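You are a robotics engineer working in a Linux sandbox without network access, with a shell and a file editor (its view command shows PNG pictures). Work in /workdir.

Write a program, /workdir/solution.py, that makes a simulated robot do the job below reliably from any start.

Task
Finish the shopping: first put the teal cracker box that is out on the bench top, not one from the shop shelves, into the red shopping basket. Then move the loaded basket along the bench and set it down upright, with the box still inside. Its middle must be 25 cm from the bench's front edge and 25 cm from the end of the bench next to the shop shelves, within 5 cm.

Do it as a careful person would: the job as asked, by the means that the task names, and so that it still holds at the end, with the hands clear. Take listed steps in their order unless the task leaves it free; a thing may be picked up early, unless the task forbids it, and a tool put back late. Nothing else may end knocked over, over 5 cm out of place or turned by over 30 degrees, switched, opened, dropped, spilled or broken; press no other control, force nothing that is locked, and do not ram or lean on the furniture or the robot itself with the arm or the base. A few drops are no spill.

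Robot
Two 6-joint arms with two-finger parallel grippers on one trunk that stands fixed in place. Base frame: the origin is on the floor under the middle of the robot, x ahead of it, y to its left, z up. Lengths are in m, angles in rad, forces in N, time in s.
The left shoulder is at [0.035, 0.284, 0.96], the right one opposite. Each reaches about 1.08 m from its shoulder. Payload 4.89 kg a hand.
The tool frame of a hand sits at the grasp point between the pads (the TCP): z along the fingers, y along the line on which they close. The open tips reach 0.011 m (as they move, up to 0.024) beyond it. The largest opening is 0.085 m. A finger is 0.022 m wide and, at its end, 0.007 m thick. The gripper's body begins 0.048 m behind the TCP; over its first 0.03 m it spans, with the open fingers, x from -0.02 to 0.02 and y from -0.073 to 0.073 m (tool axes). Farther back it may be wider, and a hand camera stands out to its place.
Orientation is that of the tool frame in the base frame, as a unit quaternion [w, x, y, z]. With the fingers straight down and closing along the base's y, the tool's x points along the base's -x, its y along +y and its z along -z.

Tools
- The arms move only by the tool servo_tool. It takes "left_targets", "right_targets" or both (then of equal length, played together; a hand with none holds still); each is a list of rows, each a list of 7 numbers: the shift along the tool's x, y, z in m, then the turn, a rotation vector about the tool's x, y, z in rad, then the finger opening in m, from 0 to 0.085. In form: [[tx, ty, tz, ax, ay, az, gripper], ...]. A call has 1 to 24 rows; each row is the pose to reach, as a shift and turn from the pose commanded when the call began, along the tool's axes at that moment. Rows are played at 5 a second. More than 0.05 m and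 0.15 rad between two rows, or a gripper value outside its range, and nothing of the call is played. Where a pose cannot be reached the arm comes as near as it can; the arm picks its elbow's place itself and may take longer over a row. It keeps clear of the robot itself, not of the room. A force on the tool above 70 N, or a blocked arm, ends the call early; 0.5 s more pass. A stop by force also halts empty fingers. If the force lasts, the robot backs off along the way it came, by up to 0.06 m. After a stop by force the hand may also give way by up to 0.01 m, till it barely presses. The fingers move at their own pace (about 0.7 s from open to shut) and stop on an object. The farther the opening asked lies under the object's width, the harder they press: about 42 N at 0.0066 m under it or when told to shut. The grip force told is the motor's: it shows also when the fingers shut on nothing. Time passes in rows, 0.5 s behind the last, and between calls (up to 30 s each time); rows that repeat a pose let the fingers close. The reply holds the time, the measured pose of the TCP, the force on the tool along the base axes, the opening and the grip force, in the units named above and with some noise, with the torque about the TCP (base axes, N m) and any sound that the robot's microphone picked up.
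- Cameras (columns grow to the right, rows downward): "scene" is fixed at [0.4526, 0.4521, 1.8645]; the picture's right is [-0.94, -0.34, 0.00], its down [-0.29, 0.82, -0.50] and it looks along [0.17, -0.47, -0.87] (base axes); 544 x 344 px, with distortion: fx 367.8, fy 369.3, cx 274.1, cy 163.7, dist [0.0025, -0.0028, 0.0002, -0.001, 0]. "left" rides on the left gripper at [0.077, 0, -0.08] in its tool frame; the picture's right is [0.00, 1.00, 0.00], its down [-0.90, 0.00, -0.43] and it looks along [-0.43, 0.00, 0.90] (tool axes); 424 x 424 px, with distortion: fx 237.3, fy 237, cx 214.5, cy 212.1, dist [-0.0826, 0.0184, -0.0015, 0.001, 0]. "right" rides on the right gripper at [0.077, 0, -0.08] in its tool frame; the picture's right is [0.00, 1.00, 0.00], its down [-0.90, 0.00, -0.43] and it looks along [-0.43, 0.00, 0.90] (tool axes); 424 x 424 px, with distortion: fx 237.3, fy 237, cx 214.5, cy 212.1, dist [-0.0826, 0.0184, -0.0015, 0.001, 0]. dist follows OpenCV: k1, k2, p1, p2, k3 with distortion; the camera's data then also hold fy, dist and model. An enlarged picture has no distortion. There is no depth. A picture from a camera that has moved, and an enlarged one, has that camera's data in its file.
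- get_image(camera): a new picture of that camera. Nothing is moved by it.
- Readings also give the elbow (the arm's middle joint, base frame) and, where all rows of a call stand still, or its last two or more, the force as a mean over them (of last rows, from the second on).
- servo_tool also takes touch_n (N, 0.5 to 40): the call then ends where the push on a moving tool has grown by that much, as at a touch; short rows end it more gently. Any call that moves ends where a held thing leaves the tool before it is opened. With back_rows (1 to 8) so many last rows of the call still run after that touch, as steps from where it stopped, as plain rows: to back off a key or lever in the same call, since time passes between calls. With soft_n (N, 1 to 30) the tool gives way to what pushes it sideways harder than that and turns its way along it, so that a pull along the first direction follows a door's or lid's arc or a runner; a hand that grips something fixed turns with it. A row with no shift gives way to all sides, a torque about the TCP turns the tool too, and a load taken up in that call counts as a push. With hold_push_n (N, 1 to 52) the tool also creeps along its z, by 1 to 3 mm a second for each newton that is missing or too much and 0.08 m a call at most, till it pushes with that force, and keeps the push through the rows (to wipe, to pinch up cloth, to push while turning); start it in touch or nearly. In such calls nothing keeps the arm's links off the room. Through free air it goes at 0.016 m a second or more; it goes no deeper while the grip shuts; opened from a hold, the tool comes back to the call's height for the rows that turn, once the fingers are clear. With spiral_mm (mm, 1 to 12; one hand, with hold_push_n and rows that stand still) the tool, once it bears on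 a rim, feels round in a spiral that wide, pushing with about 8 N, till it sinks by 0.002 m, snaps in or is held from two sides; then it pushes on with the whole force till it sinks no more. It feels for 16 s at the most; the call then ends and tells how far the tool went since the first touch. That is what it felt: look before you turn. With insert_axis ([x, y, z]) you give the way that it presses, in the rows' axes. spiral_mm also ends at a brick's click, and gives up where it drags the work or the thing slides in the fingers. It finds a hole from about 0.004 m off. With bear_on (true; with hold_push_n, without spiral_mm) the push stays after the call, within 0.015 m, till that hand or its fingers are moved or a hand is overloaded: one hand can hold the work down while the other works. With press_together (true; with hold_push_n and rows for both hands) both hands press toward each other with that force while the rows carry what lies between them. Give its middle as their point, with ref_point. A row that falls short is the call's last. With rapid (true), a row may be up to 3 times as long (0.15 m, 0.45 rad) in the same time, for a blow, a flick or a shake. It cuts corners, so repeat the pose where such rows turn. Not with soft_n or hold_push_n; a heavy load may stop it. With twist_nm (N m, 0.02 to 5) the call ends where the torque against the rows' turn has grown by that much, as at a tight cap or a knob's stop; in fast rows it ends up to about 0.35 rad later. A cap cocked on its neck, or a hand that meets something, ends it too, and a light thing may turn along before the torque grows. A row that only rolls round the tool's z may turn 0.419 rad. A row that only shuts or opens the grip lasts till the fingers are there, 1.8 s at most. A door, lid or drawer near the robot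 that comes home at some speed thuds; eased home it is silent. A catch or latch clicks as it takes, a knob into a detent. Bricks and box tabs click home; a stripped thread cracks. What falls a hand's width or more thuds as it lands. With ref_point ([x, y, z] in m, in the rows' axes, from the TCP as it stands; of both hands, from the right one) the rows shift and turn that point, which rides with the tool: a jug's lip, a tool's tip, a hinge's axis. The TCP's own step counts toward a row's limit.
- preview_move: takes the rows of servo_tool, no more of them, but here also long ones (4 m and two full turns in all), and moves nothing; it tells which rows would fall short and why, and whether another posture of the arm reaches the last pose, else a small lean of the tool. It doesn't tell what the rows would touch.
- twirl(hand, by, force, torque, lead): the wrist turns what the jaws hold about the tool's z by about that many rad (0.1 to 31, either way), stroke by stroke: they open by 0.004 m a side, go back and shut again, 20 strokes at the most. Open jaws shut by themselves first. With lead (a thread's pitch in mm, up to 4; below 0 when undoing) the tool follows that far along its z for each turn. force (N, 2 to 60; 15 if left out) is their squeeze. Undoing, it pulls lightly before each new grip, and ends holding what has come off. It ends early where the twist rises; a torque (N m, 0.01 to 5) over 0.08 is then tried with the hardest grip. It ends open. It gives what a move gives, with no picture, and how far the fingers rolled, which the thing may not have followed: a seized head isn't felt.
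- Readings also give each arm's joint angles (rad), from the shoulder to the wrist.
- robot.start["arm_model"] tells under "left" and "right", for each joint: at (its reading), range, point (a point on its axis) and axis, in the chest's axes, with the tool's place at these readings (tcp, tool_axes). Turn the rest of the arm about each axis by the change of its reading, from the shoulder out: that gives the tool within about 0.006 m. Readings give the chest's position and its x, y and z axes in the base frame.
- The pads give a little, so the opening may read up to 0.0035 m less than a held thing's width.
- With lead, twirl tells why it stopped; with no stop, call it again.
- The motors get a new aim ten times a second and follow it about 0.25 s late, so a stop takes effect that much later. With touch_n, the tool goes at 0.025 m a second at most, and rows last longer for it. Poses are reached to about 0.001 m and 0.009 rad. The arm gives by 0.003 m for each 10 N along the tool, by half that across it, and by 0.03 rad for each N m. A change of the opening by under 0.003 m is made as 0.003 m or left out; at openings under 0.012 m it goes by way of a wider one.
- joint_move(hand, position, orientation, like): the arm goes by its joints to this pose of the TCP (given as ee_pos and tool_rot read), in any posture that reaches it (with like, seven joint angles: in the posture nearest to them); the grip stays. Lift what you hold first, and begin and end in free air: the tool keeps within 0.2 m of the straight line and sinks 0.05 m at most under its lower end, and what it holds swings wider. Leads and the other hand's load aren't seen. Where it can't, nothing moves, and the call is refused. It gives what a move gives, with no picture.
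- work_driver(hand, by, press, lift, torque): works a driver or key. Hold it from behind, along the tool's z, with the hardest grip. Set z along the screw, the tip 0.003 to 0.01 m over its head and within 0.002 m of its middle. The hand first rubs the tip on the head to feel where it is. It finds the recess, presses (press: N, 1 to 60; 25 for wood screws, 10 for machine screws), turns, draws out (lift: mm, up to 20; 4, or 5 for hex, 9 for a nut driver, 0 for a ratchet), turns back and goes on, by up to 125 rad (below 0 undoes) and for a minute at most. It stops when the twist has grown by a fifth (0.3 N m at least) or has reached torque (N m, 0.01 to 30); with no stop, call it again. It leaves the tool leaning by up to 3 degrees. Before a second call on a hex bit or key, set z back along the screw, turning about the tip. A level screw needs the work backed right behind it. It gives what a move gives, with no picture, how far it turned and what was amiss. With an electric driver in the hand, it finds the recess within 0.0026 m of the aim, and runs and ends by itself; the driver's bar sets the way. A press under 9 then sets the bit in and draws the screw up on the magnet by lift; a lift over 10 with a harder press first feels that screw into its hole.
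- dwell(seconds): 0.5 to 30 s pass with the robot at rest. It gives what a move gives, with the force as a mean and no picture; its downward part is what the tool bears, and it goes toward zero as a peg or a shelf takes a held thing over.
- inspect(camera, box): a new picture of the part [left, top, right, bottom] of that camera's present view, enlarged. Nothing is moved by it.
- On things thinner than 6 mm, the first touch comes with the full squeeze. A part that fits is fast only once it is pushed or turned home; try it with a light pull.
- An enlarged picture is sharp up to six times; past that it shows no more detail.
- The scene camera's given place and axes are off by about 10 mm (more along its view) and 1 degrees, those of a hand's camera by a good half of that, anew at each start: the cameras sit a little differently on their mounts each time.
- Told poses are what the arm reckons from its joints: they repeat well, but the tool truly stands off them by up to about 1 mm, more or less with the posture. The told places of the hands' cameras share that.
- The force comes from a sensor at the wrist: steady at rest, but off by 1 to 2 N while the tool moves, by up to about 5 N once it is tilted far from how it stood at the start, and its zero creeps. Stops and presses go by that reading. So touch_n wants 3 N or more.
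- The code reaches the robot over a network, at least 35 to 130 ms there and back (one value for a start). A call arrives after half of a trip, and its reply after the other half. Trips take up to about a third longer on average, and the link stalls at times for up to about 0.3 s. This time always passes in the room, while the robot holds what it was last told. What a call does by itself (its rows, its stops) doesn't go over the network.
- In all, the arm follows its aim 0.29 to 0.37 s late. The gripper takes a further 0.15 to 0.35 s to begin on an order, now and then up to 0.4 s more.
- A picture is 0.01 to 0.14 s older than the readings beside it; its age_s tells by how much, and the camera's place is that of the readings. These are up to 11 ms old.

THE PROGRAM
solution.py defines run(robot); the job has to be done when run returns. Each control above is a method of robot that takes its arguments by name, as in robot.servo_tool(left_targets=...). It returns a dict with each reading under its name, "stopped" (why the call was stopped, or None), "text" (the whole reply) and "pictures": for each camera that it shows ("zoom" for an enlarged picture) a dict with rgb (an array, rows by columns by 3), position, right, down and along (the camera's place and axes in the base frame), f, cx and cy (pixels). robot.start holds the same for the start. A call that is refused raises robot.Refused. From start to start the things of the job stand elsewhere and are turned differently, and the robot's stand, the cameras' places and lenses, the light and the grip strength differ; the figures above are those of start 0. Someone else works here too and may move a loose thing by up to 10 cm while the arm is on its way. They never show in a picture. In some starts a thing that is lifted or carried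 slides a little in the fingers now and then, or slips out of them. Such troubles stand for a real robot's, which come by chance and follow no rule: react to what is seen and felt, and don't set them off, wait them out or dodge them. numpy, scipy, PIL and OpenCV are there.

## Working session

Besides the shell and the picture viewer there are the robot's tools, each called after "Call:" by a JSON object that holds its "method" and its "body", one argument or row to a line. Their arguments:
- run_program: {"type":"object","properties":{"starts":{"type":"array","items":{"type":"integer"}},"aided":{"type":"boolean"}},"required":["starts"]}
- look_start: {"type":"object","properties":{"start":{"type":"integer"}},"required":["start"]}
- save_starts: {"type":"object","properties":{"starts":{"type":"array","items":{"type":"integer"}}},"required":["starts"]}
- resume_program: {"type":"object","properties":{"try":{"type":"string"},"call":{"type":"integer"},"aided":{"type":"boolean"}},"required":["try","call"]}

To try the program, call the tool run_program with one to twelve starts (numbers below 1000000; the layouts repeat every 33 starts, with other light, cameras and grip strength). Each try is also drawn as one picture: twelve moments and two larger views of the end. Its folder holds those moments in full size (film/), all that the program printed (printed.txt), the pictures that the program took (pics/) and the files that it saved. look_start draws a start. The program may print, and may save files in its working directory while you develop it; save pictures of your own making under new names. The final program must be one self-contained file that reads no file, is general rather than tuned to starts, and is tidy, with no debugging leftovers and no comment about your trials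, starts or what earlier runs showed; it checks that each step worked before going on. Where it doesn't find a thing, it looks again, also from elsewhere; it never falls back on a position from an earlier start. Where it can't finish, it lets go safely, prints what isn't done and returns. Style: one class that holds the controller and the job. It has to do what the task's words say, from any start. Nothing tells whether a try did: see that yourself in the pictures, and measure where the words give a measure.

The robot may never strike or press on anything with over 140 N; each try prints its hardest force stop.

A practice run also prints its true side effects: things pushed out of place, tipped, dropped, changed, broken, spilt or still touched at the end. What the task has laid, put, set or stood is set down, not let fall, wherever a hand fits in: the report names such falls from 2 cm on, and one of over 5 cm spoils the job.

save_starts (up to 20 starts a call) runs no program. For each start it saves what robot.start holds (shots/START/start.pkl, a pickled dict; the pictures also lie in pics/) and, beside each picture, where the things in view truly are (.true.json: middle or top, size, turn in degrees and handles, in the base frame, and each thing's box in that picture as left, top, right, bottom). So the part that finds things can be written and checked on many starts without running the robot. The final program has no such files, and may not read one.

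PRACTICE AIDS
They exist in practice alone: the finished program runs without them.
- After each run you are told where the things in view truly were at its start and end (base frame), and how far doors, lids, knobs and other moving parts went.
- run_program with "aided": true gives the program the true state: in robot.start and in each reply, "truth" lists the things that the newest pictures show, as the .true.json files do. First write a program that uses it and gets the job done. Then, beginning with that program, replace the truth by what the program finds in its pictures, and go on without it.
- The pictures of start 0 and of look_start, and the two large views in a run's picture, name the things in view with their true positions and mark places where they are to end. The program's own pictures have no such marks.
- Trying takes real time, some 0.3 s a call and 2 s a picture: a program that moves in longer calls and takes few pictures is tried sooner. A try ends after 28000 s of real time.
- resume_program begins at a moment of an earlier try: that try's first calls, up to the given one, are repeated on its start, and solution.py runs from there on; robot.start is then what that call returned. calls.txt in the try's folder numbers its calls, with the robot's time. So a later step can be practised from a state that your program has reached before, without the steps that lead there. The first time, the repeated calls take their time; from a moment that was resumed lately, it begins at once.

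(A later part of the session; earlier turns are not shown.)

View /workdir/view/scene_0.png

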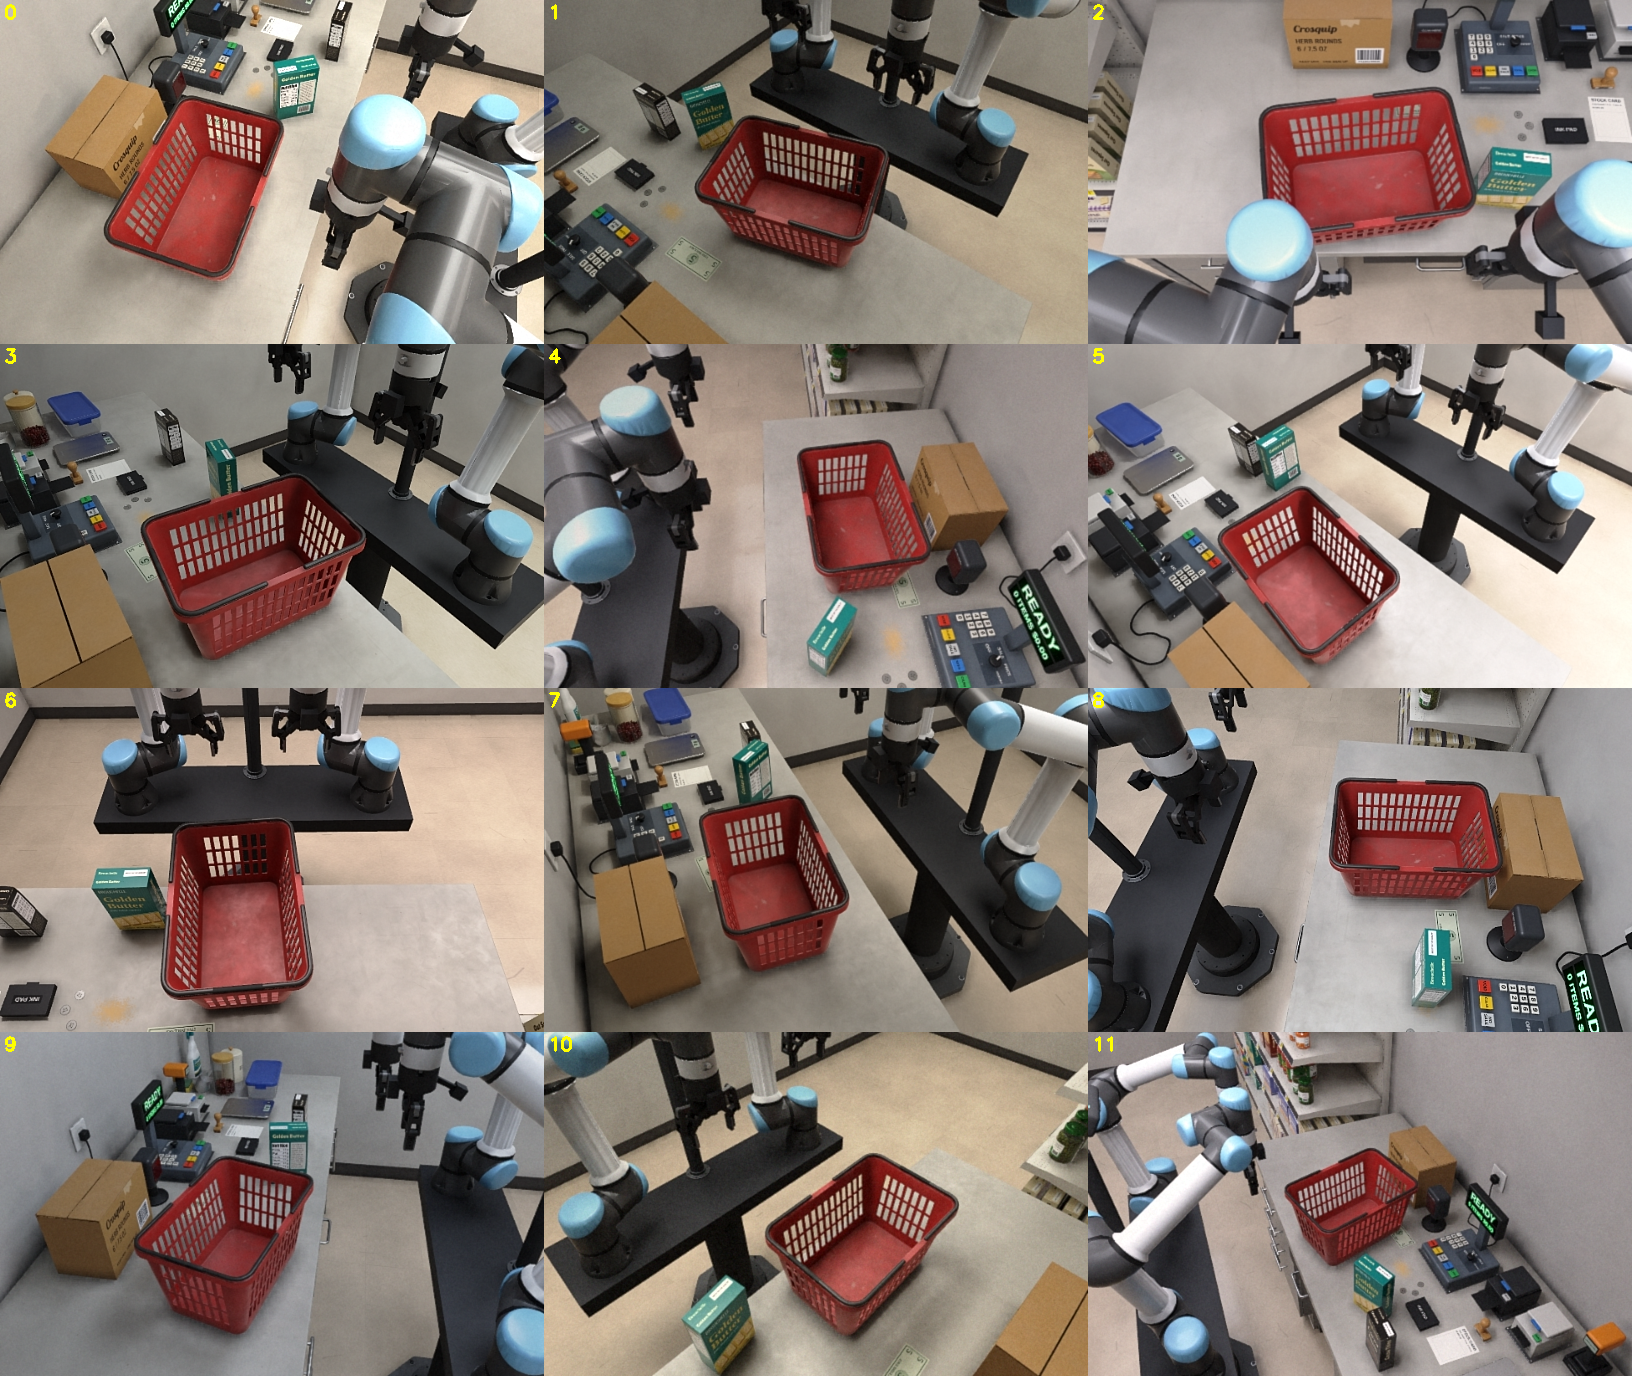

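```bash
cd /workdir; cat > tab.py <<'E'
import json,pickle,glob,numpy as np
def truth(s):
    T={}
    for c in ('left','right','scene'):
        for t in json.load(open(f'shots/{s}/pics/000_{c}.true.json'))['things']: T[t['name']]=t
    return T
if __name__=='__main__':
  for s in range(40):
    T=truth(s)
    b=[t for n,t in T.items() if 'box' in n]; k=T['shopping basket']; be=T.get('bench top',{})
    print(s,[(x['centre'],x['size'],x['yaw']) for x in b],'|',k['centre'],k['size'],k['yaw'],'|',be.get('top'),be.get('size'),be.get('yaw'),'|',[T[n]['now'] for n in T if 'handle' in n], [n for n in T if not any(w in n for w in('basket','bench','butter'))])
  print()
  for s in range(40):
    d=pickle.load(open(f'shots/{s}/start.pkl','rb'))
    p=d['pictures']['scene']
    print(s,d['left_ee_pos'],d['right_ee_pos'],p['position'],p['f'],p['rgb'].shape,d['pictures']['left']['f'],d['pictures']['left']['rgb'].shape)
E
python tab.py
```

```text
0 [([0.654, -0.327, 0.966], [0.127, 0.056, 0.212], 34.0)] | [0.752, 0.11, 0.975] [0.43, 0.3, 0.23] 91.0 | [0.861, -0.375, 0.86] [1.91, 0.762] -90.0 | [90.0, 90.0] []
1 [([0.512, -0.372, 0.966], [0.127, 0.056, 0.212], 153.0)] | [0.609, 0.066, 0.975] [0.43, 0.3, 0.23] -73.0 | [0.861, -0.275, 0.86] [1.91, 0.762] -90.0 | [90.0, 90.0] []
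2 [([0.652, -0.268, 0.966], [0.127, 0.056, 0.212], -97.0)] | [0.655, 0.07, 0.975] [0.43, 0.3, 0.23] 98.0 | [0.911, -0.275, 0.86] [1.91, 0.762] -90.0 | [90.0, 90.0] []
3 [([0.522, -0.237, 0.966], [0.127, 0.056, 0.212], 79.0)] | [0.644, 0.134, 0.975] [0.43, 0.3, 0.23] 174.0 | [0.811, -0.325, 0.86] [1.91, 0.762] -90.0 | [90.0] []
4 [([0.633, -0.274, 0.966], [0.127, 0.056, 0.212], 50.0)] | [0.746, 0.061, 0.975] [0.43, 0.3, 0.23] -87.0 | [0.861, -0.275, 0.86] [1.91, 0.762] -90.0 | [90.0] []
5 [([0.596, -0.414, 0.966], [0.127, 0.056, 0.212], 2.0)] | [0.853, 0.04, 0.975] [0.43, 0.3, 0.23] -96.0 | [0.911, -0.275, 0.86] [1.91, 0.762] -90.0 | [] []
6 [([0.567, -0.287, 0.966], [0.127, 0.056, 0.212], 91.0)] | [0.627, -0.017, 0.975] [0.43, 0.3, 0.23] 4.0 | [0.861, -0.325, 0.86] [1.91, 0.762] -90.0 | [90.0] []
7 [([0.592, -0.373, 0.966], [0.127, 0.056, 0.212], 37.0)] | [0.698, 0.126, 0.975] [0.43, 0.3, 0.23] 85.0 | [0.811, -0.275, 0.86] [1.91, 0.762] -90.0 | [90.0, 90.0] []
8 [([0.85, -0.283, 0.966], [0.127, 0.056, 0.212], 90.0)] | [0.792, 0.064, 0.975] [0.43, 0.3, 0.23] -177.0 | [0.911, -0.325, 0.86] [1.91, 0.762] -90.0 | [90.0] []
9 [([0.648, -0.283, 0.966], [0.127, 0.056, 0.212], 10.0)] | [0.724, 0.203, 0.975] [0.43, 0.3, 0.23] -105.0 | [0.911, -0.275, 0.86] [1.91, 0.762] -90.0 | [90.0] []
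10 [([0.585, -0.338, 0.966], [0.127, 0.056, 0.212], 99.0)] | [0.667, 0.05, 0.975] [0.43, 0.3, 0.23] 90.0 | [0.911, -0.275, 0.86] [1.91, 0.762] -90.0 | [90.0, 90.0] []
11 [([0.639, -0.439, 0.966], [0.127, 0.056, 0.212], -67.0)] | [0.708, -0.074, 0.975] [0.43, 0.3, 0.23] 15.0 | [0.861, -0.325, 0.86] [1.91, 0.762] -90.0 | [90.0] []
12 [([0.617, -0.461, 0.966], [0.127, 0.056, 0.212], -120.0)] | [0.571, 0.027, 0.975] [0.43, 0.3, 0.23] -81.0 | [0.811, -0.325, 0.86] [1.91, 0.762] -90.0 | [90.0, 90.0] []
13 [([0.647, -0.444, 0.966], [0.127, 0.056, 0.212], -21.0)] | [0.709, 0.152, 0.975] [0.43, 0.3, 0.23] -11.0 | [0.911, -0.325, 0.86] [1.91, 0.762] -90.0 | [90.0] []
14 [([0.525, -0.38, 0.966], [0.127, 0.056, 0.212], 44.0)] | [0.731, 0.132, 0.975] [0.43, 0.3, 0.23] 179.0 | [0.861, -0.325, 0.86] [1.91, 0.762] -90.0 | [90.0] []
15 [([0.692, -0.234, 0.966], [0.127, 0.056, 0.212], -54.0)] | [0.706, 0.121, 0.975] [0.43, 0.3, 0.23] -179.0 | None None None | [90.0] []
16 [([0.656, -0.529, 0.966], [0.127, 0.056, 0.212], 162.0)] | [0.748, -0.087, 0.975] [0.43, 0.3, 0.23] -177.0 | [0.861, -0.375, 0.86] [1.91, 0.762] -90.0 | [90.0] []
17 [([0.728, -0.278, 0.966], [0.127, 0.056, 0.212], 49.0)] | [0.63, 0.075, 0.975] [0.43, 0.3, 0.23] 175.0 | None None None | [90.0] []
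18 [([0.642, -0.421, 0.966], [0.127, 0.056, 0.212], 81.0)] | [0.689, 0.17, 0.975] [0.43, 0.3, 0.23] 96.0 | [0.911, -0.325, 0.86] [1.91, 0.762] -90.0 | [90.0, 90.0] []
19 [([0.663, -0.406, 0.966], [0.127, 0.056, 0.212], -167.0)] | [0.775, -0.112, 0.975] [0.43, 0.3, 0.23] -165.0 | [0.911, -0.375, 0.86] [1.91, 0.762] -90.0 | [90.0] []
20 [([0.547, -0.453, 0.966], [0.127, 0.056, 0.212], -89.0)] | [0.701, 0.084, 0.975] [0.43, 0.3, 0.23] -163.0 | [0.861, -0.325, 0.86] [1.91, 0.762] -90.0 | [90.0] []
21 [([0.466, -0.576, 0.966], [0.127, 0.056, 0.212], 97.0)] | [0.579, -0.016, 0.975] [0.43, 0.3, 0.23] -87.0 | [0.811, -0.375, 0.86] [1.91, 0.762] -90.0 | [90.0, 90.0] []
22 [([0.785, -0.254, 0.966], [0.127, 0.056, 0.212], 96.0)] | [0.742, 0.166, 0.975] [0.43, 0.3, 0.23] 74.0 | [0.911, -0.325, 0.86] [1.91, 0.762] -90.0 | [90.0, 90.0] []
23 [([0.692, -0.202, 0.966], [0.127, 0.056, 0.212], 3.0)] | [0.725, 0.046, 0.975] [0.43, 0.3, 0.23] -165.0 | None None None | [90.0] []
24 [([0.628, -0.307, 0.966], [0.127, 0.056, 0.212], -131.0)] | [0.694, -0.019, 0.975] [0.43, 0.3, 0.23] 176.0 | None None None | [90.0] []
25 [([0.497, -0.592, 0.966], [0.127, 0.056, 0.212], -82.0)] | [0.756, 0.079, 0.975] [0.43, 0.3, 0.23] -107.0 | [0.861, -0.325, 0.86] [1.91, 0.762] -90.0 | [] []
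26 [([0.553, -0.344, 0.966], [0.127, 0.056, 0.212], -14.0)] | [0.664, 0.019, 0.975] [0.43, 0.3, 0.23] 16.0 | [0.861, -0.325, 0.86] [1.91, 0.762] -90.0 | [90.0] []
27 [([0.576, -0.5, 0.966], [0.127, 0.056, 0.212], 175.0)] | [0.694, -0.064, 0.975] [0.43, 0.3, 0.23] 89.0 | [0.861, -0.375, 0.86] [1.91, 0.762] -90.0 | [90.0, 90.0] []
28 [([0.664, -0.289, 0.966], [0.127, 0.056, 0.212], 80.0)] | [0.794, 0.064, 0.975] [0.43, 0.3, 0.23] 78.0 | [0.911, -0.325, 0.86] [1.91, 0.762] -90.0 | [90.0] []
29 [([0.656, -0.435, 0.966], [0.127, 0.056, 0.212], 30.0)] | [0.592, -0.116, 0.975] [0.43, 0.3, 0.23] 89.0 | [0.861, -0.375, 0.86] [1.91, 0.762] -90.0 | [90.0, 90.0] []
30 [([0.575, -0.439, 0.966], [0.127, 0.056, 0.212], 149.0)] | [0.552, -0.034, 0.975] [0.43, 0.3, 0.23] 89.0 | [0.811, -0.325, 0.86] [1.91, 0.762] -90.0 | [90.0, 90.0] []
31 [([0.558, -0.312, 0.966], [0.127, 0.056, 0.212], 32.0)] | [0.684, 0.019, 0.975] [0.43, 0.3, 0.23] -8.0 | [0.911, -0.325, 0.86] [1.91, 0.762] -90.0 | [90.0] []
32 [([0.575, -0.274, 0.966], [0.127, 0.056, 0.212], -22.0)] | [0.596, 0.137, 0.975] [0.43, 0.3, 0.23] 96.0 | [0.811, -0.325, 0.86] [1.91, 0.762] -90.0 | [90.0, 90.0] []
33 [([0.654, -0.327, 0.966], [0.127, 0.056, 0.212], 34.0)] | [0.752, 0.11, 0.975] [0.43, 0.3, 0.23] 91.0 | [0.861, -0.375, 0.86] [1.91, 0.762] -90.0 | [] []
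34 [([0.512, -0.372, 0.966], [0.127, 0.056, 0.212], 153.0)] | [0.609, 0.066, 0.975] [0.43, 0.3, 0.23] -73.0 | [0.861, -0.275, 0.86] [1.91, 0.762] -90.0 | [90.0, 90.0] []
35 [([0.652, -0.268, 0.966], [0.127, 0.056, 0.212], -97.0)] | [0.655, 0.07, 0.975] [0.43, 0.3, 0.23] 98.0 | [0.911, -0.275, 0.86] [1.91, 0.762] -90.0 | [90.0, 90.0] []
36 [([0.522, -0.237, 0.966], [0.127, 0.056, 0.212], 79.0)] | [0.644, 0.134, 0.975] [0.43, 0.3, 0.23] 174.0 | [0.811, -0.325, 0.86] [1.91, 0.762] -90.0 | [90.0] []
37 [([0.633, -0.274, 0.966], [0.127, 0.056, 0.212], 50.0)] | [0.746, 0.061, 0.975] [0.43, 0.3, 0.23] -87.0 | [0.861, -0.275, 0.86] [1.91, 0.762] -90.0 | [90.0, 90.0] []
38 [([0.596, -0.414, 0.966], [0.127, 0.056, 0.212], 2.0)] | [0.853, 0.04, 0.975] [0.43, 0.3, 0.23] -96.0 | [0.911, -0.275, 0.86] [1.91, 0.762] -90.0 | [] []
39 [([0.567, -0.287, 0.966], [0.127, 0.056, 0.212], 91.0)] | [0.627, -0.017, 0.975] [0.43, 0.3, 0.23] 4.0 | [0.861, -0.325, 0.86] [1.91, 0.762] -90.0 | [90.0] []

0 [0.4224, 0.2165, 1.2805] [0.3579, -0.1504, 1.2808] [0.4526 0.4521 1.8645] 367.8 (344, 544, 3) 237.3 (424, 424, 3)
1 [0.421, 0.2193, 1.2809] [0.3644, -0.133, 1.2808] [1.0584 0.4609 1.8164] 374.0 (344, 544, 3) 237.3 (424, 424, 3)
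2 [0.3501, 0.1668, 1.2809] [0.3654, -0.1306, 1.3328] [0.229  0.0874 1.9981] 475.7 (344, 544, 3) 237.3 (424, 424, 3)
3 [0.3912, 0.2683, 1.2812] [0.3713, -0.1122, 1.2807] [0.9601 0.6606 1.6499] 386.1 (344, 544, 3) 237.3 (424, 424, 3)
4 [0.3496, 0.1667, 1.3413] [0.3702, -0.1172, 1.2809] [ 0.5684 -0.5159  1.8395] 351.0 (344, 544, 3) 237.3 (424, 424, 3)
5 [0.3527, 0.1614, 1.2812] [0.3682, -0.1218, 1.3377] [1.1302 0.4909 1.8847] 368.2 (344, 544, 3) 237.3 (424, 424, 3)
6 [0.3613, 0.1407, 1.2811] [0.3727, -0.1083, 1.2814] [1.1026 0.0634 1.8679] 411.6 (344, 544, 3) 237.3 (424, 424, 3)
7 [0.4188, 0.2227, 1.2809] [0.3792, -0.0824, 1.3426] [0.9144 0.948  1.9661] 475.7 (344, 544, 3) 237.3 (424, 424, 3)
8 [0.3495, 0.1686, 1.3072] [0.3681, -0.1227, 1.2809] [ 0.7023 -0.5313  1.8385] 352.2 (344, 544, 3) 237.3 (424, 424, 3)
9 [0.3349, 0.1961, 1.3254] [0.3818, -0.0697, 1.2804] [0.4656 1.1056 1.8132] 475.7 (344, 544, 3) 237.3 (424, 424, 3)
10 [0.3494, 0.1693, 1.3463] [0.363, -0.1385, 1.2815] [ 1.0254 -0.4918  1.8133] 396.2 (344, 544, 3) 237.3 (424, 424, 3)
11 [0.363, 0.1373, 1.2807] [0.3448, -0.1774, 1.3107] [ 0.2355 -1.2914  2.2309] 475.7 (344, 544, 3) 237.3 (424, 424, 3)
12 [0.3694, 0.1183, 1.33] [0.3683, -0.1215, 1.2811] [0.5715 0.6383 1.8113] 335.9 (344, 544, 3) 237.3 (424, 424, 3)
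13 [0.3373, 0.1918, 1.3425] [0.3606, -0.1423, 1.2811] [ 0.0065 -0.0029  1.4993] 219.1 (344, 544, 3) 237.3 (424, 424, 3)
14 [0.351, 0.1654, 1.3488] [0.3622, -0.1388, 1.2804] [0.5518 0.5156 1.9329] 358.0 (344, 544, 3) 237.3 (424, 424, 3)
15 [0.4478, 0.3369, 1.281] [0.3766, -0.0922, 1.3199] [0.0117 0.0208 1.514 ] 261.8 (344, 544, 3) 237.3 (424, 424, 3)
16 [0.3653, 0.1307, 1.2811] [0.3301, -0.2033, 1.3032] [1.1415 0.3147 1.89  ] 412.5 (344, 544, 3) 237.3 (424, 424, 3)
17 [0.3486, 0.171, 1.3038] [0.3698, -0.118, 1.2803] [ 1.0593 -0.4082  1.7652] 341.6 (344, 544, 3) 237.3 (424, 424, 3)
18 [0.4529, 0.3299, 1.2806] [0.3758, -0.097, 1.326] [0.706  0.5186 1.9178] 327.7 (344, 544, 3) 237.3 (424, 424, 3)
19 [0.3788, 0.0844, 1.3431] [0.4105, -0.2371, 1.2815] [0.8496 0.5376 1.8505] 355.0 (344, 544, 3) 237.3 (424, 424, 3)
20 [0.3599, 0.1434, 1.2808] [0.36, -0.1443, 1.2809] [0.0124 0.0042 1.5106] 272.5 (344, 544, 3) 237.3 (424, 424, 3)
21 [0.3666, 0.1264, 1.3258] [0.3448, -0.1779, 1.3462] [0.7985 0.6251 1.7104] 339.5 (344, 544, 3) 237.3 (424, 424, 3)
22 [0.4444, 0.3414, 1.2813] [0.381, -0.0731, 1.2807] [0.8908 0.7246 1.6266] 377.0 (344, 544, 3) 237.3 (424, 424, 3)
23 [0.4107, 0.2372, 1.2808] [0.37, -0.1164, 1.2808] [0.4959 0.5803 1.8479] 365.2 (344, 544, 3) 237.3 (424, 424, 3)
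24 [0.3613, 0.1417, 1.3359] [0.3637, -0.1346, 1.3336] [0.619  0.6078 1.7612] 356.9 (344, 544, 3) 237.3 (424, 424, 3)
25 [0.3451, 0.1772, 1.3519] [0.3474, -0.1731, 1.3552] [ 0.0776 -1.1182  1.9267] 432.1 (344, 544, 3) 237.3 (424, 424, 3)
26 [0.3619, 0.1398, 1.3308] [0.3641, -0.1335, 1.3033] [0.8722 0.9347 1.9664] 475.7 (344, 544, 3) 237.3 (424, 424, 3)
27 [0.3799, 0.078, 1.3127] [0.3537, -0.1615, 1.3104] [0.7647 0.652  1.7139] 347.0 (344, 544, 3) 237.3 (424, 424, 3)
28 [0.4045, 0.2479, 1.2805] [0.3783, -0.0862, 1.2811] [0.7202 0.562  1.8467] 356.8 (344, 544, 3) 237.3 (424, 424, 3)
29 [0.3763, 0.094, 1.2811] [0.3492, -0.1703, 1.2802] [ 0.7707 -0.5572  1.9119] 317.2 (344, 544, 3) 237.3 (424, 424, 3)
30 [0.3582, 0.1474, 1.3229] [0.3413, -0.1851, 1.3542] [ 0.8058 -0.6146  1.8335] 331.3 (344, 544, 3) 237.3 (424, 424, 3)
31 [0.4103, 0.2374, 1.2809] [0.3738, -0.1039, 1.3037] [0.9581 0.4594 1.858 ] 349.2 (344, 544, 3) 237.3 (424, 424, 3)
32 [0.4057, 0.2457, 1.2808] [0.3804, -0.0789, 1.2808] [ 0.3339 -0.6657  1.6149] 349.4 (344, 544, 3) 237.3 (424, 424, 3)
33 [0.3561, 0.1541, 1.3174] [0.3628, -0.1366, 1.3312] [0.6323 0.5223 1.8363] 361.6 (344, 544, 3) 237.3 (424, 424, 3)
34 [0.3488, 0.1693, 1.3141] [0.3663, -0.1278, 1.281] [1.1259 0.063  1.9058] 452.2 (344, 544, 3) 237.3 (424, 424, 3)
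35 [0.3474, 0.172, 1.3481] [0.3648, -0.1324, 1.3242] [1.0000e-03 2.4200e-02 1.4957e+00] 245.0 (344, 544, 3) 237.3 (424, 424, 3)
36 [0.3306, 0.2037, 1.349] [0.3829, -0.0644, 1.3341] [0.6564 0.711  1.7257] 373.3 (344, 544, 3) 237.3 (424, 424, 3)
37 [0.3932, 0.2654, 1.2805] [0.3712, -0.1129, 1.28] [ 0.6255 -0.5985  1.7605] 366.2 (344, 544, 3) 237.3 (424, 424, 3)
38 [0.3628, 0.1378, 1.281] [0.3631, -0.1354, 1.2804] [ 0.336  -0.4781  1.9345] 307.1 (344, 544, 3) 237.3 (424, 424, 3)
39 [0.3637, 0.1351, 1.2813] [0.3563, -0.1532, 1.3112] [ 0.6056 -0.5846  1.7833] 371.7 (344, 544, 3) 237.3 (424, 424, 3)
```

View /workdir/view/scene_12.png

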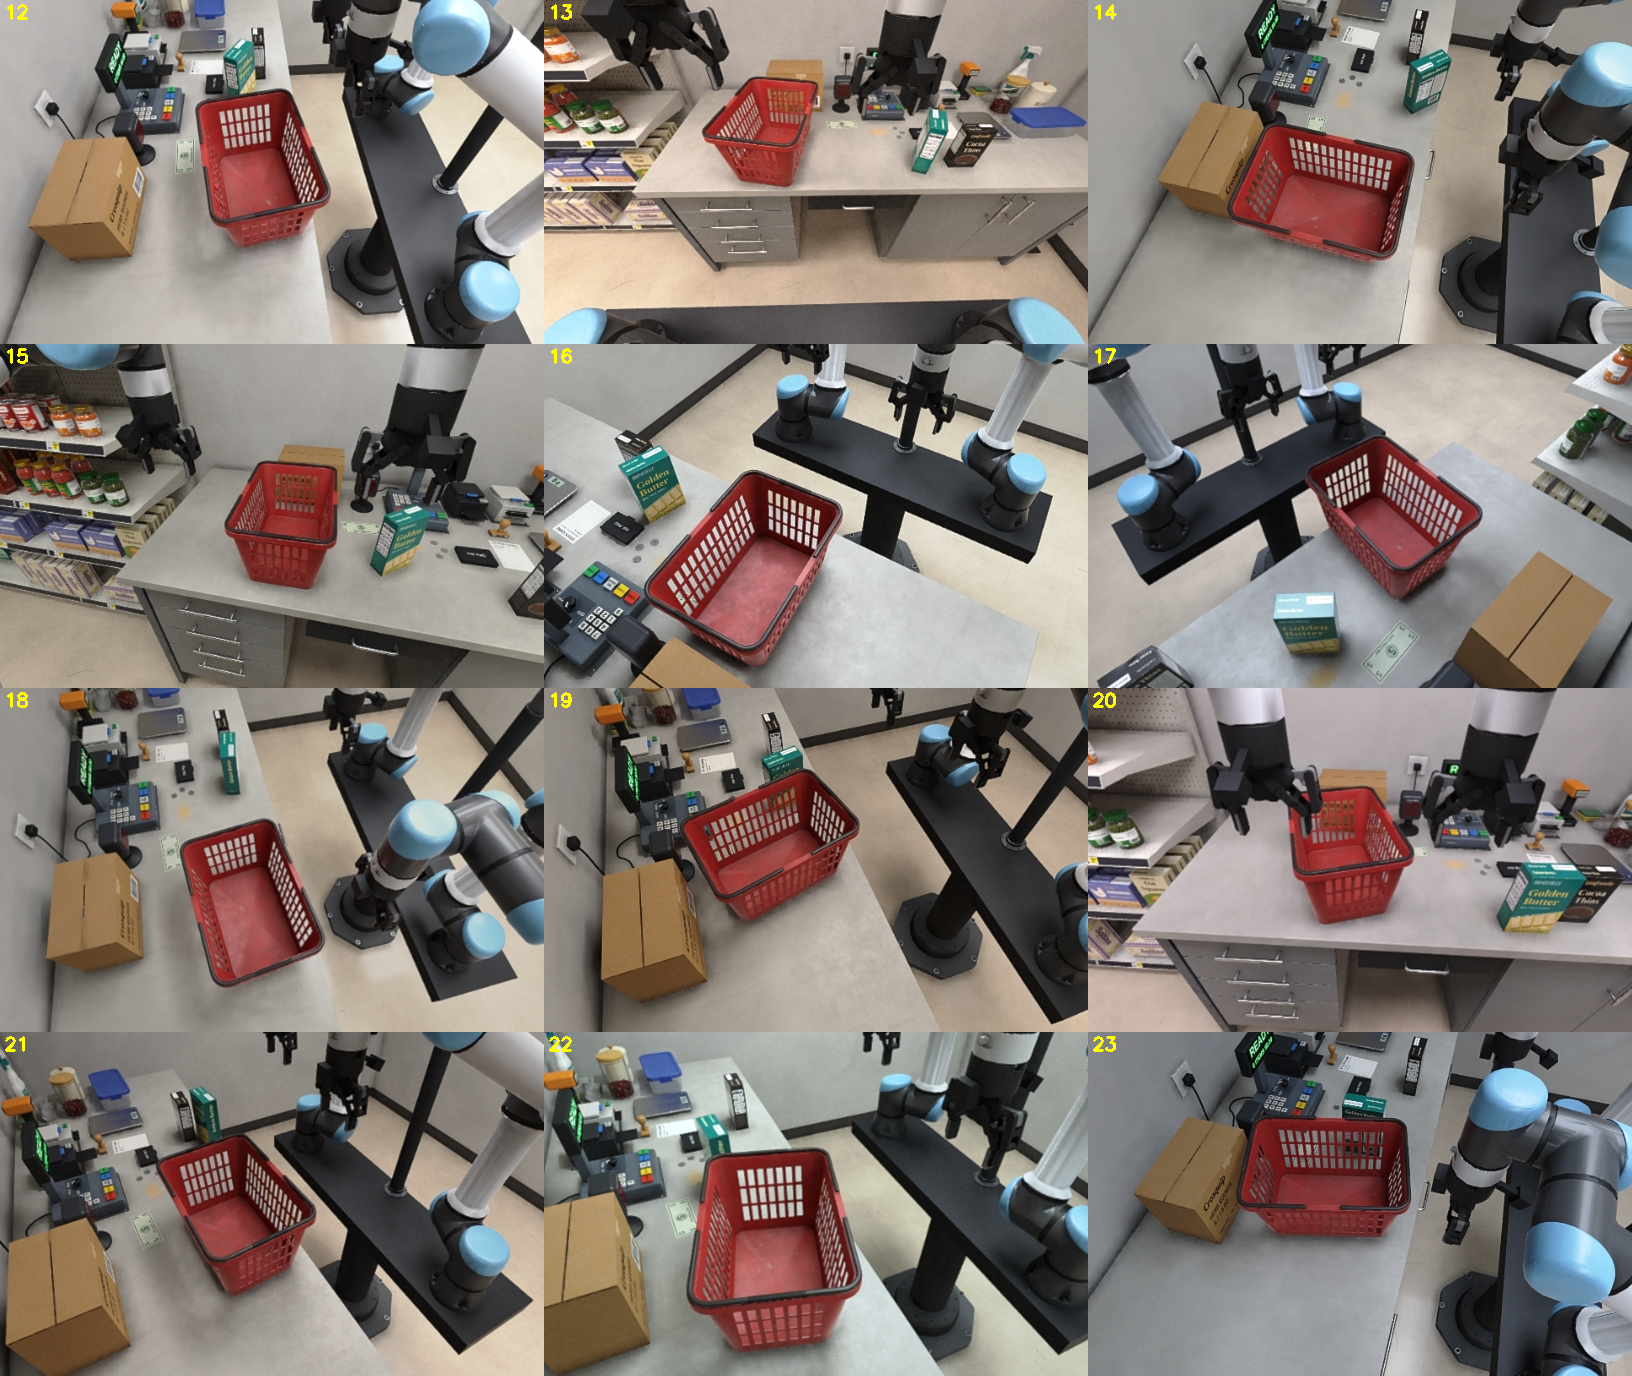

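View /workdir/view/left_0.png

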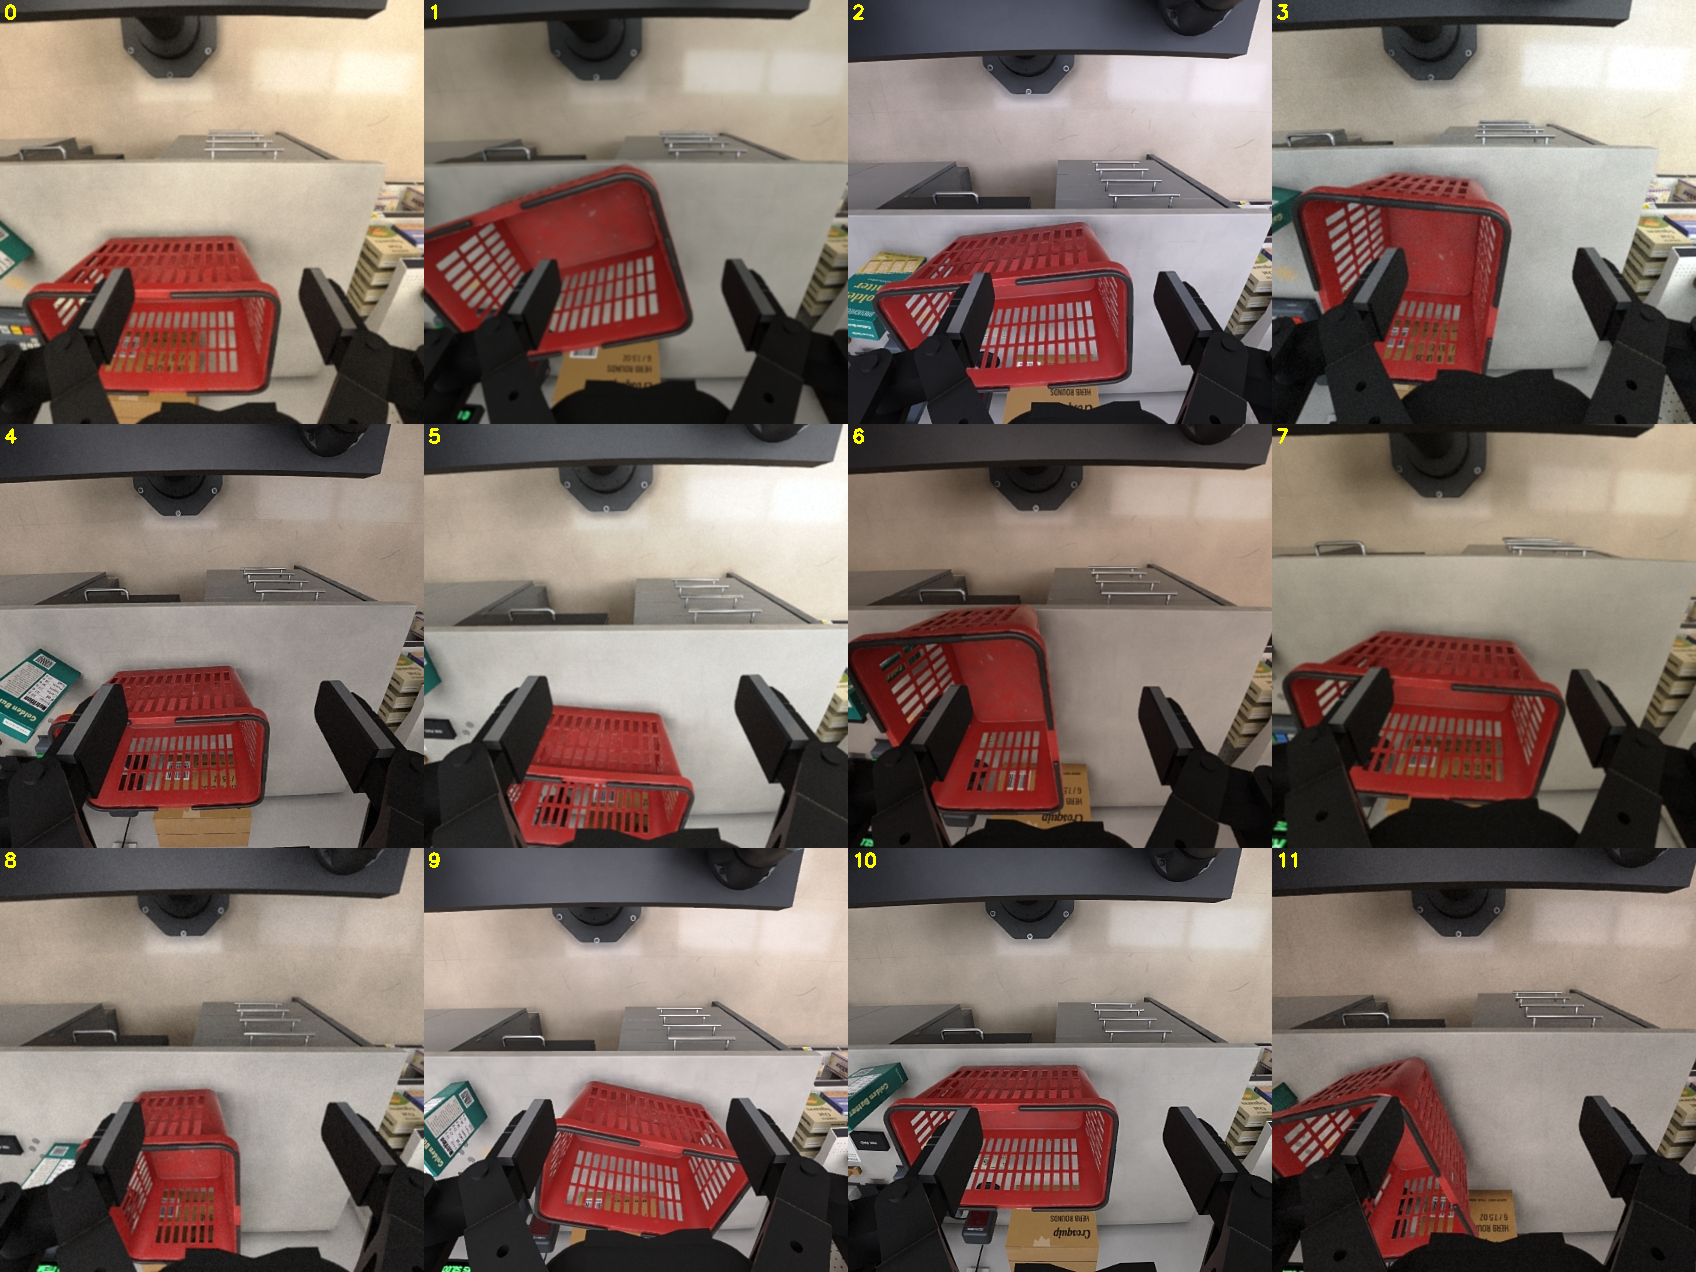

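View /workdir/view/right_0.png

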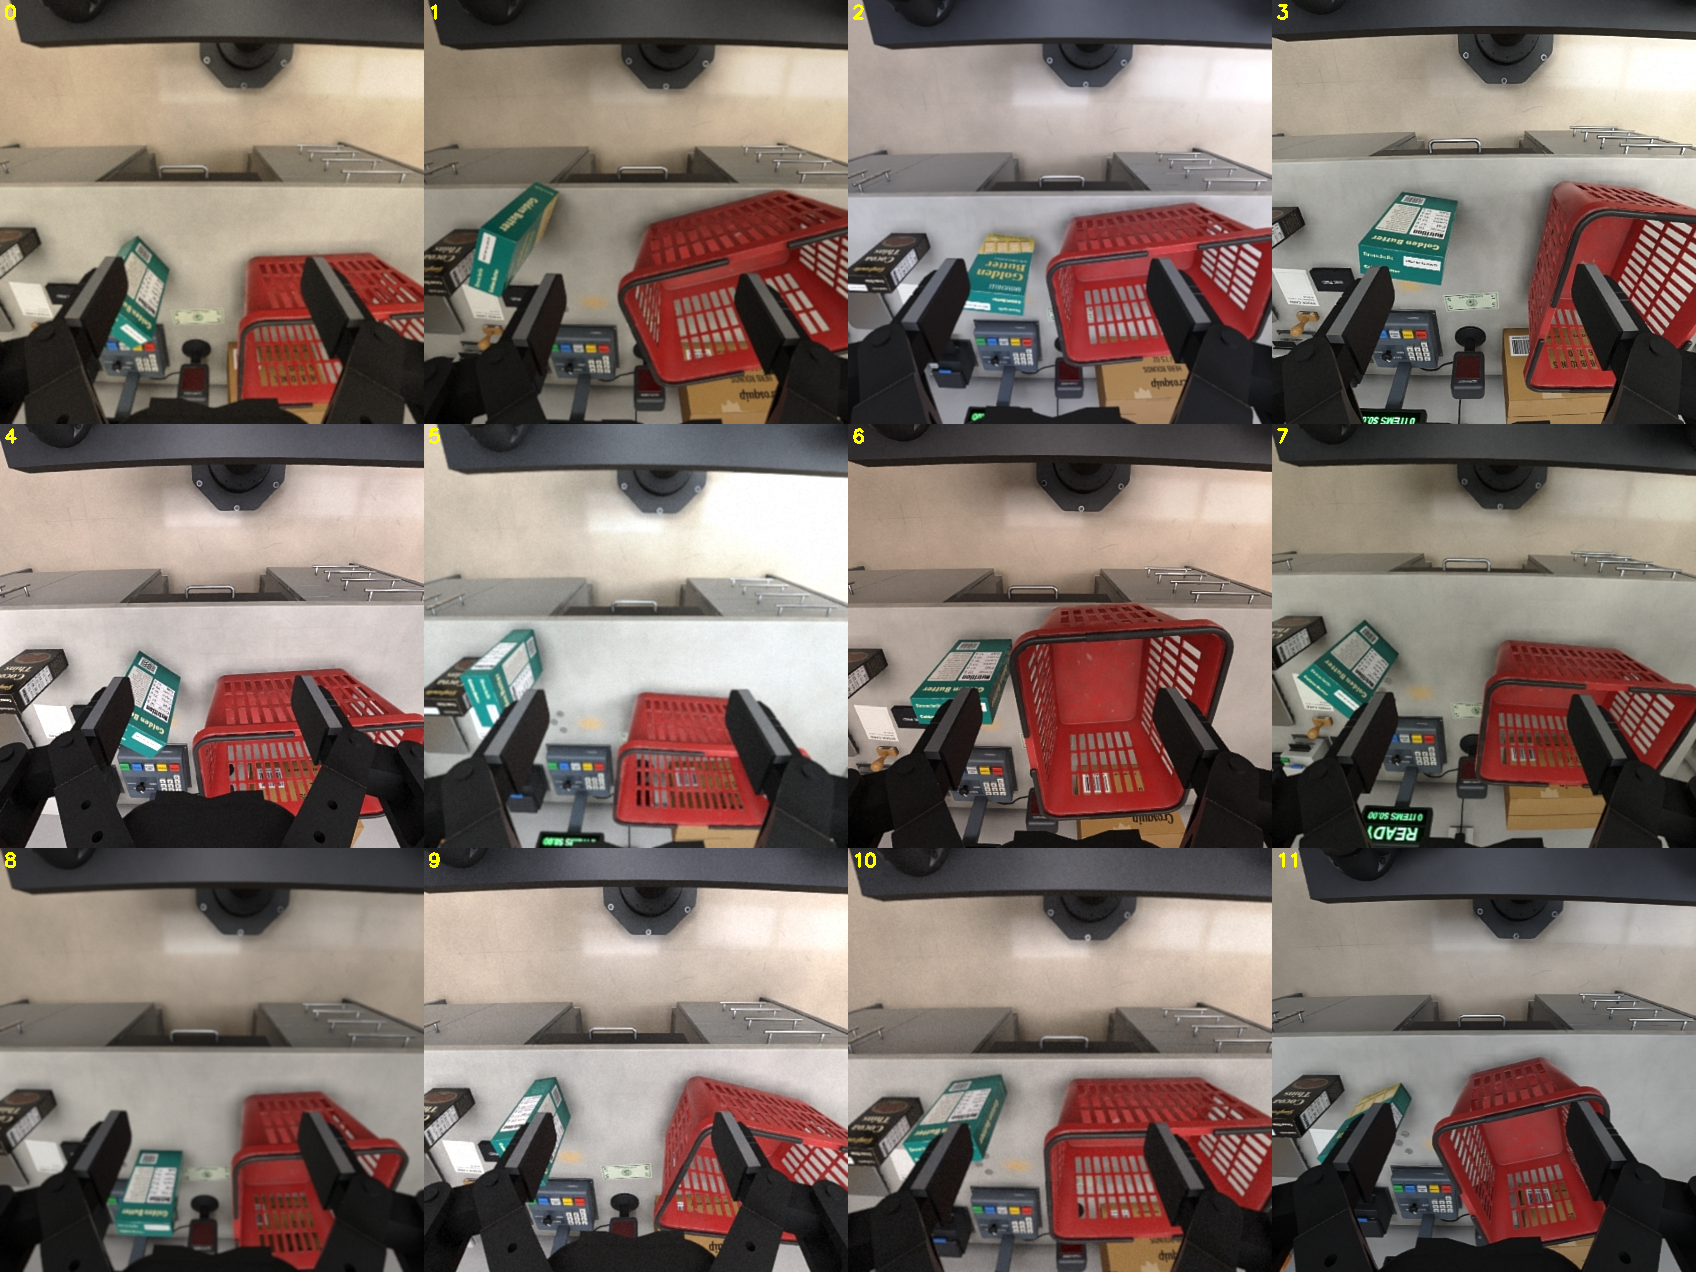

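```bash
cd /workdir; mkdir -p dev; cat > dev/base.py <<'E'
import pickle, time
import cv2
import numpy as np
from scipy.spatial.transform import Rotation, Slerp

UP = np.array([0.0, 0.0, 1.0])
def unit(v):
    v = np.asarray(v, float); return v / np.linalg.norm(v)
def turn(axis, angle):
    return Rotation.from_rotvec(np.asarray(axis, float) * angle).as_matrix()
def pose(p, R):
    T = np.eye(4); T[:3, :3] = R; T[:3, 3] = p; return T
def tool(p, z, x):
    z = unit(z); x = np.asarray(x, float); x = unit(x - z * (x @ z))
    return pose(p, np.column_stack([x, np.cross(z, x), z]))
def cam_at(eye, target, up):
    """tool pose with the camera at eye looking at target; up = picture's up"""
    a = unit(np.asarray(target, float) - eye); u = np.asarray(up, float); d = -unit(u - a * (u @ a)); r = np.cross(d, a)
    Rc = np.column_stack([r, d, a])
    M = np.column_stack([[0, 1, 0], unit([-0.903, 0, -0.43]), unit([-0.43, 0, 0.903])])
    R = Rc @ M.T
    return pose(np.asarray(eye) - R @ [0.077, 0, -0.08], R)

class Base:
    def __init__(self, robot):
        self.robot = robot; self.last = robot.start
        self.grip = {h: min(0.085, self.last[h + '_gripper_width']) for h in ('left', 'right')}
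        self.log = []
    def at(self, h):
        w, x, y, z = self.last[h + '_tool_rot']
        return pose(self.last[h + '_ee_pos'], Rotation.from_quat([x, y, z, w]).as_matrix())
    def move(self, goals, step=0.04, ang=0.12, grip=None, **kw):
        if grip: self.grip.update(grip)
        starts = {h: self.at(h) for h in goals}
        n = 1
        for h, G in goals.items():
            D = np.linalg.inv(starts[h]) @ G
            n = max(n, int(np.ceil(np.linalg.norm(D[:3, 3]) / step)), int(np.ceil(Rotation.from_matrix(D[:3, :3]).magnitude() / ang)))
        paths = {}
        for h, G in goals.items():
            D = np.linalg.inv(starts[h]) @ G; rv = Rotation.from_matrix(D[:3, :3]).as_rotvec()
            paths[h] = [starts[h] @ pose(D[:3, 3] * t, Rotation.from_rotvec(rv * t).as_matrix()) for t in np.arange(1, n + 1) / n]
        for i in range(0, n, 24):
            args = {}
            for h in goals:
                inv = np.linalg.inv(self.at(h))
                args[h + '_targets'] = [[*map(float, (inv @ P)[:3, 3]), *map(float, Rotation.from_matrix((inv @ P)[:3, :3]).as_rotvec()), self.grip[h]] for P in paths[h][i:i + 24]]
            t0 = time.time()
            self.last = self.robot.servo_tool(**args, **kw)
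            if self.last['stopped']:
                print('stopped', self.last['stopped']); break
        for h, G in goals.items():
            D = np.linalg.inv(self.at(h)) @ G
            print(h, 't', self.last['time'], 'err', D[:3, 3].round(4), round(Rotation.from_matrix(D[:3, :3]).magnitude(), 3), 'F', self.last[h + '_force'], 'M', self.last[h + '_moment'], 'w', self.last[h + '_gripper_width'], self.last[h + '_grasp_force'], 'real', round(time.time() - t0, 2))
    def snap(self, cam, box=None, tag=''):
        r = self.robot.get_image(camera=cam) if box is None else self.robot.inspect(camera=cam, box=box)
        self.log.append((tag, cam, dict(r)))
        return r
    def save(self):
        pickle.dump(self.log, open('log.pkl', 'wb'))
    def truth(self):
        T = {}
        t = self.robot.start['truth']
        for x in (t if isinstance(t, list) else t['things']): T[x['name']] = x
        return T
E
cat > dev/e1.py <<'E'
def run(robot):
    b = Base(robot)
    print(repr(robot.start['truth'])[:600])
    print([m for m in dir(robot) if not m.startswith('_')])
    c = np.array([0.752, 0.11, 0.975])
    b.move({'left': cam_at(np.array([0.55, 0.2, 1.5]), [0.68, 0.2, 0.9], [1, 0, 0]) if False else cam_at(np.array([0.5, 0.25, 1.5]), [0.8, 0.25, 0.9], [-1, 0, 0])})
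    print({k: v for k, v in b.last.items() if k not in ('pictures', 'truth')}); print(type(b.last['pictures']), list(b.last['pictures']))
    r = b.snap('left'); print({k: v for k, v in r.items() if k not in ('pictures', 'truth')})
    b.move({'left': cam_at(np.array([0.40, 0.11, 1.25]), [0.62, 0.11, 1.0], [-1, 0, 0])})
    b.snap('left'); r = b.snap('left', [142, 142, 282, 282]); print({k: v for k, v in r['pictures']['zoom'].items() if k != 'rgb'}, r['pictures']['zoom']['rgb'].shape)
    b.snap('scene', [200, 120, 300, 220])
    b.snap('scene', [100, 200, 250, 290])
    print(robot.preview_move(right_targets=[[-0.5, 0.2, 0, 0, 0, 0, 0.085]]))
    b.save()
E
cat dev/base.py dev/e1.py > solution.py
```

```text
(no output)
```

Call:
{"method": "run_program", "body": {
  "starts": [0],
  "aided": true
}}

```text
start 0: the program ran to its end; ended at 5 s after 8 calls; force stops 0; side effects: none; picture: runs/004_start0/film.png
truly, at the start (base frame, m): butter cracker box middle [0.654, -0.327, 0.966], turned 34.0 degrees; shopping basket middle [0.752, 0.11, 0.975], turned 91.0 degrees; bench top top [0.861, -0.375, 0.86], turned -90.0 degrees; shopping basket right handle middle [0.747, 0.272, 1.094], turned to 90.0 degrees (shut 90.0, open -12.0); shopping basket left handle middle [0.755, -0.052, 1.094], turned to 90.0 degrees (shut 90.0, open -12.0)
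truly, at the end (base frame, m): butter cracker box middle [0.654, -0.327, 0.966], turned 34.0 degrees; shopping basket middle [0.752, 0.11, 0.975], turned 91.0 degrees; bench top top [0.861, -0.375, 0.86], turned -90.0 degrees; shopping basket right handle middle [0.747, 0.272, 1.094], turned to 90.0 degrees (shut 90.0, open -12.0); shopping basket left handle middle [0.755, -0.052, 1.094], turned to 90.0 degrees (shut 90.0, open -12.0)
truly, parts that move: shopping basket right handle turns from 90 (shut) to -12 (open) degrees: 90 at the start, 90 to 90 on the way, 90 at the end; shopping basket left handle turns from 90 (shut) to -12 (open) degrees: 90 at the start, 90 to 90 on the way, 90 at the end
001, 1.0]]", 'time': 2.1, 'left_ee_pos': [0.5775, 0.2496, 1.4209], 'left_tool_rot': [0.014, 0.0, 1.0, 0.0], 'left_force': [-0.2, 0.5, 0.1], 'left_moment': [-0.1, -0.02, 0.01], 'left_gripper_width': 0.0853, 'left_grasp_force': 0.0, 'left_joint angles': [0.07, 0.531, 0.0, 0.023, 0.581, 1.573, 0.07], 'left_elbow': [0.274, 0.3979, 1.3271], 'right_ee_pos': [0.3579, -0.1507, 1.2809], 'right_tool_rot': [0.001, 0.0, 1.0, 0.0], 'right_force': [-0.3, 0.1, 0.3], 'right_moment': [-0.03, -0.03, 0.0], 'right_gripper_width': 0.0853, 'right_grasp_force': 0.1, 'right_joint angles': [0.396, -0.202, 0.0, 1.389, 1.189, 1.571, 0.396], 'right_elbow': [-0.0208, -0.4459, 1.376], "left joints allow a turn about the tool's z of": [0.0, 0.0], 'chest position': [-0.0002, -0.0, 0.96], 'chest axes': [[1.0, -0.0001, 0.0], [0.0001, 1.0, 0.0001], [0.0, -0.0001, 1.0]]}
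<class 'dict'> []
{'stopped': None, 'text': 'taken', 'taken': ''}
left t 4.5 err [-0.0009 -0.0011  0.002 ] 0.013 F [-0.3, 0.4, 0.5] M [-0.08, -0.03, 0.0] w 0.0853 0.2 real 1.45
{'position': array([0.3994, 0.11  , 1.2528]), 'right': array([-0.0031,  1.    ,  0.0019]), 'down': array([0.7577, 0.0011, 0.6527]), 'along': array([ 0.6527,  0.0035, -0.7577]), 'f': 706.4, 'cx': 219.9, 'cy': 211.7, 'age_s': 0.021} (424, 424, 3)
{'stopped': None, 'text': 'right hand would fall short: row 1 (row 1: joint 3 at its end (1 is at the shoulder); short by 0.222 m and 0.0 rad; no clear posture reaches the last pose from here)', 'right hand would fall short': 'row 1 (row 1: joint 3 at its end (1 is at the shoulder); short by 0.222 m and 0.0 rad; no clear posture reaches the last pose from here)', 'truth': [{'name': 'butter cracker box', 'centre': [0.654, -0.327, 0.966], 'size': [0.127, 0.056, 0.212], 'yaw': 34.0, 'tilt': 0, 'foot_top_z': [0.86, 1.072]}, {'name': 'shopping basket', 'centre': [0.752, 0.11, 0.975], 'size': [0.43, 0.3, 0.23], 'yaw': 91.0, 'tilt': 0, 'foot_top_z': [0.86, 1.09]}, {'name': 'bench top', 'top': [0.861, -0.375, 0.86], 'size': [1.91, 0.762], 'yaw': -90.0}, {'name': 'shopping basket right handle', 'centre': [0.747, 0.272, 1.094], 'handles': [[0.747, 0.319, 1.094]], 'moves': 'turns', 'axis': [-1.0, -0.03, 0.0], 'pivot': [0.751, 0.15, 1.094], 'now': 90.0, 'shut_open': [90.0, -12.0]}, {'name': 'shopping basket left handle', 'centre': [0.755, -0.052, 1.094], 'handles': [[0.757, -0.099, 1.094]], 'moves': 'turns', 'axis': [1.0, 0.03, 0.0], 'pivot': [0.753, 0.07, 1.094], 'now': 90.0, 'shut_open': [90.0, -12.0]}], 'pictures': {}}
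```

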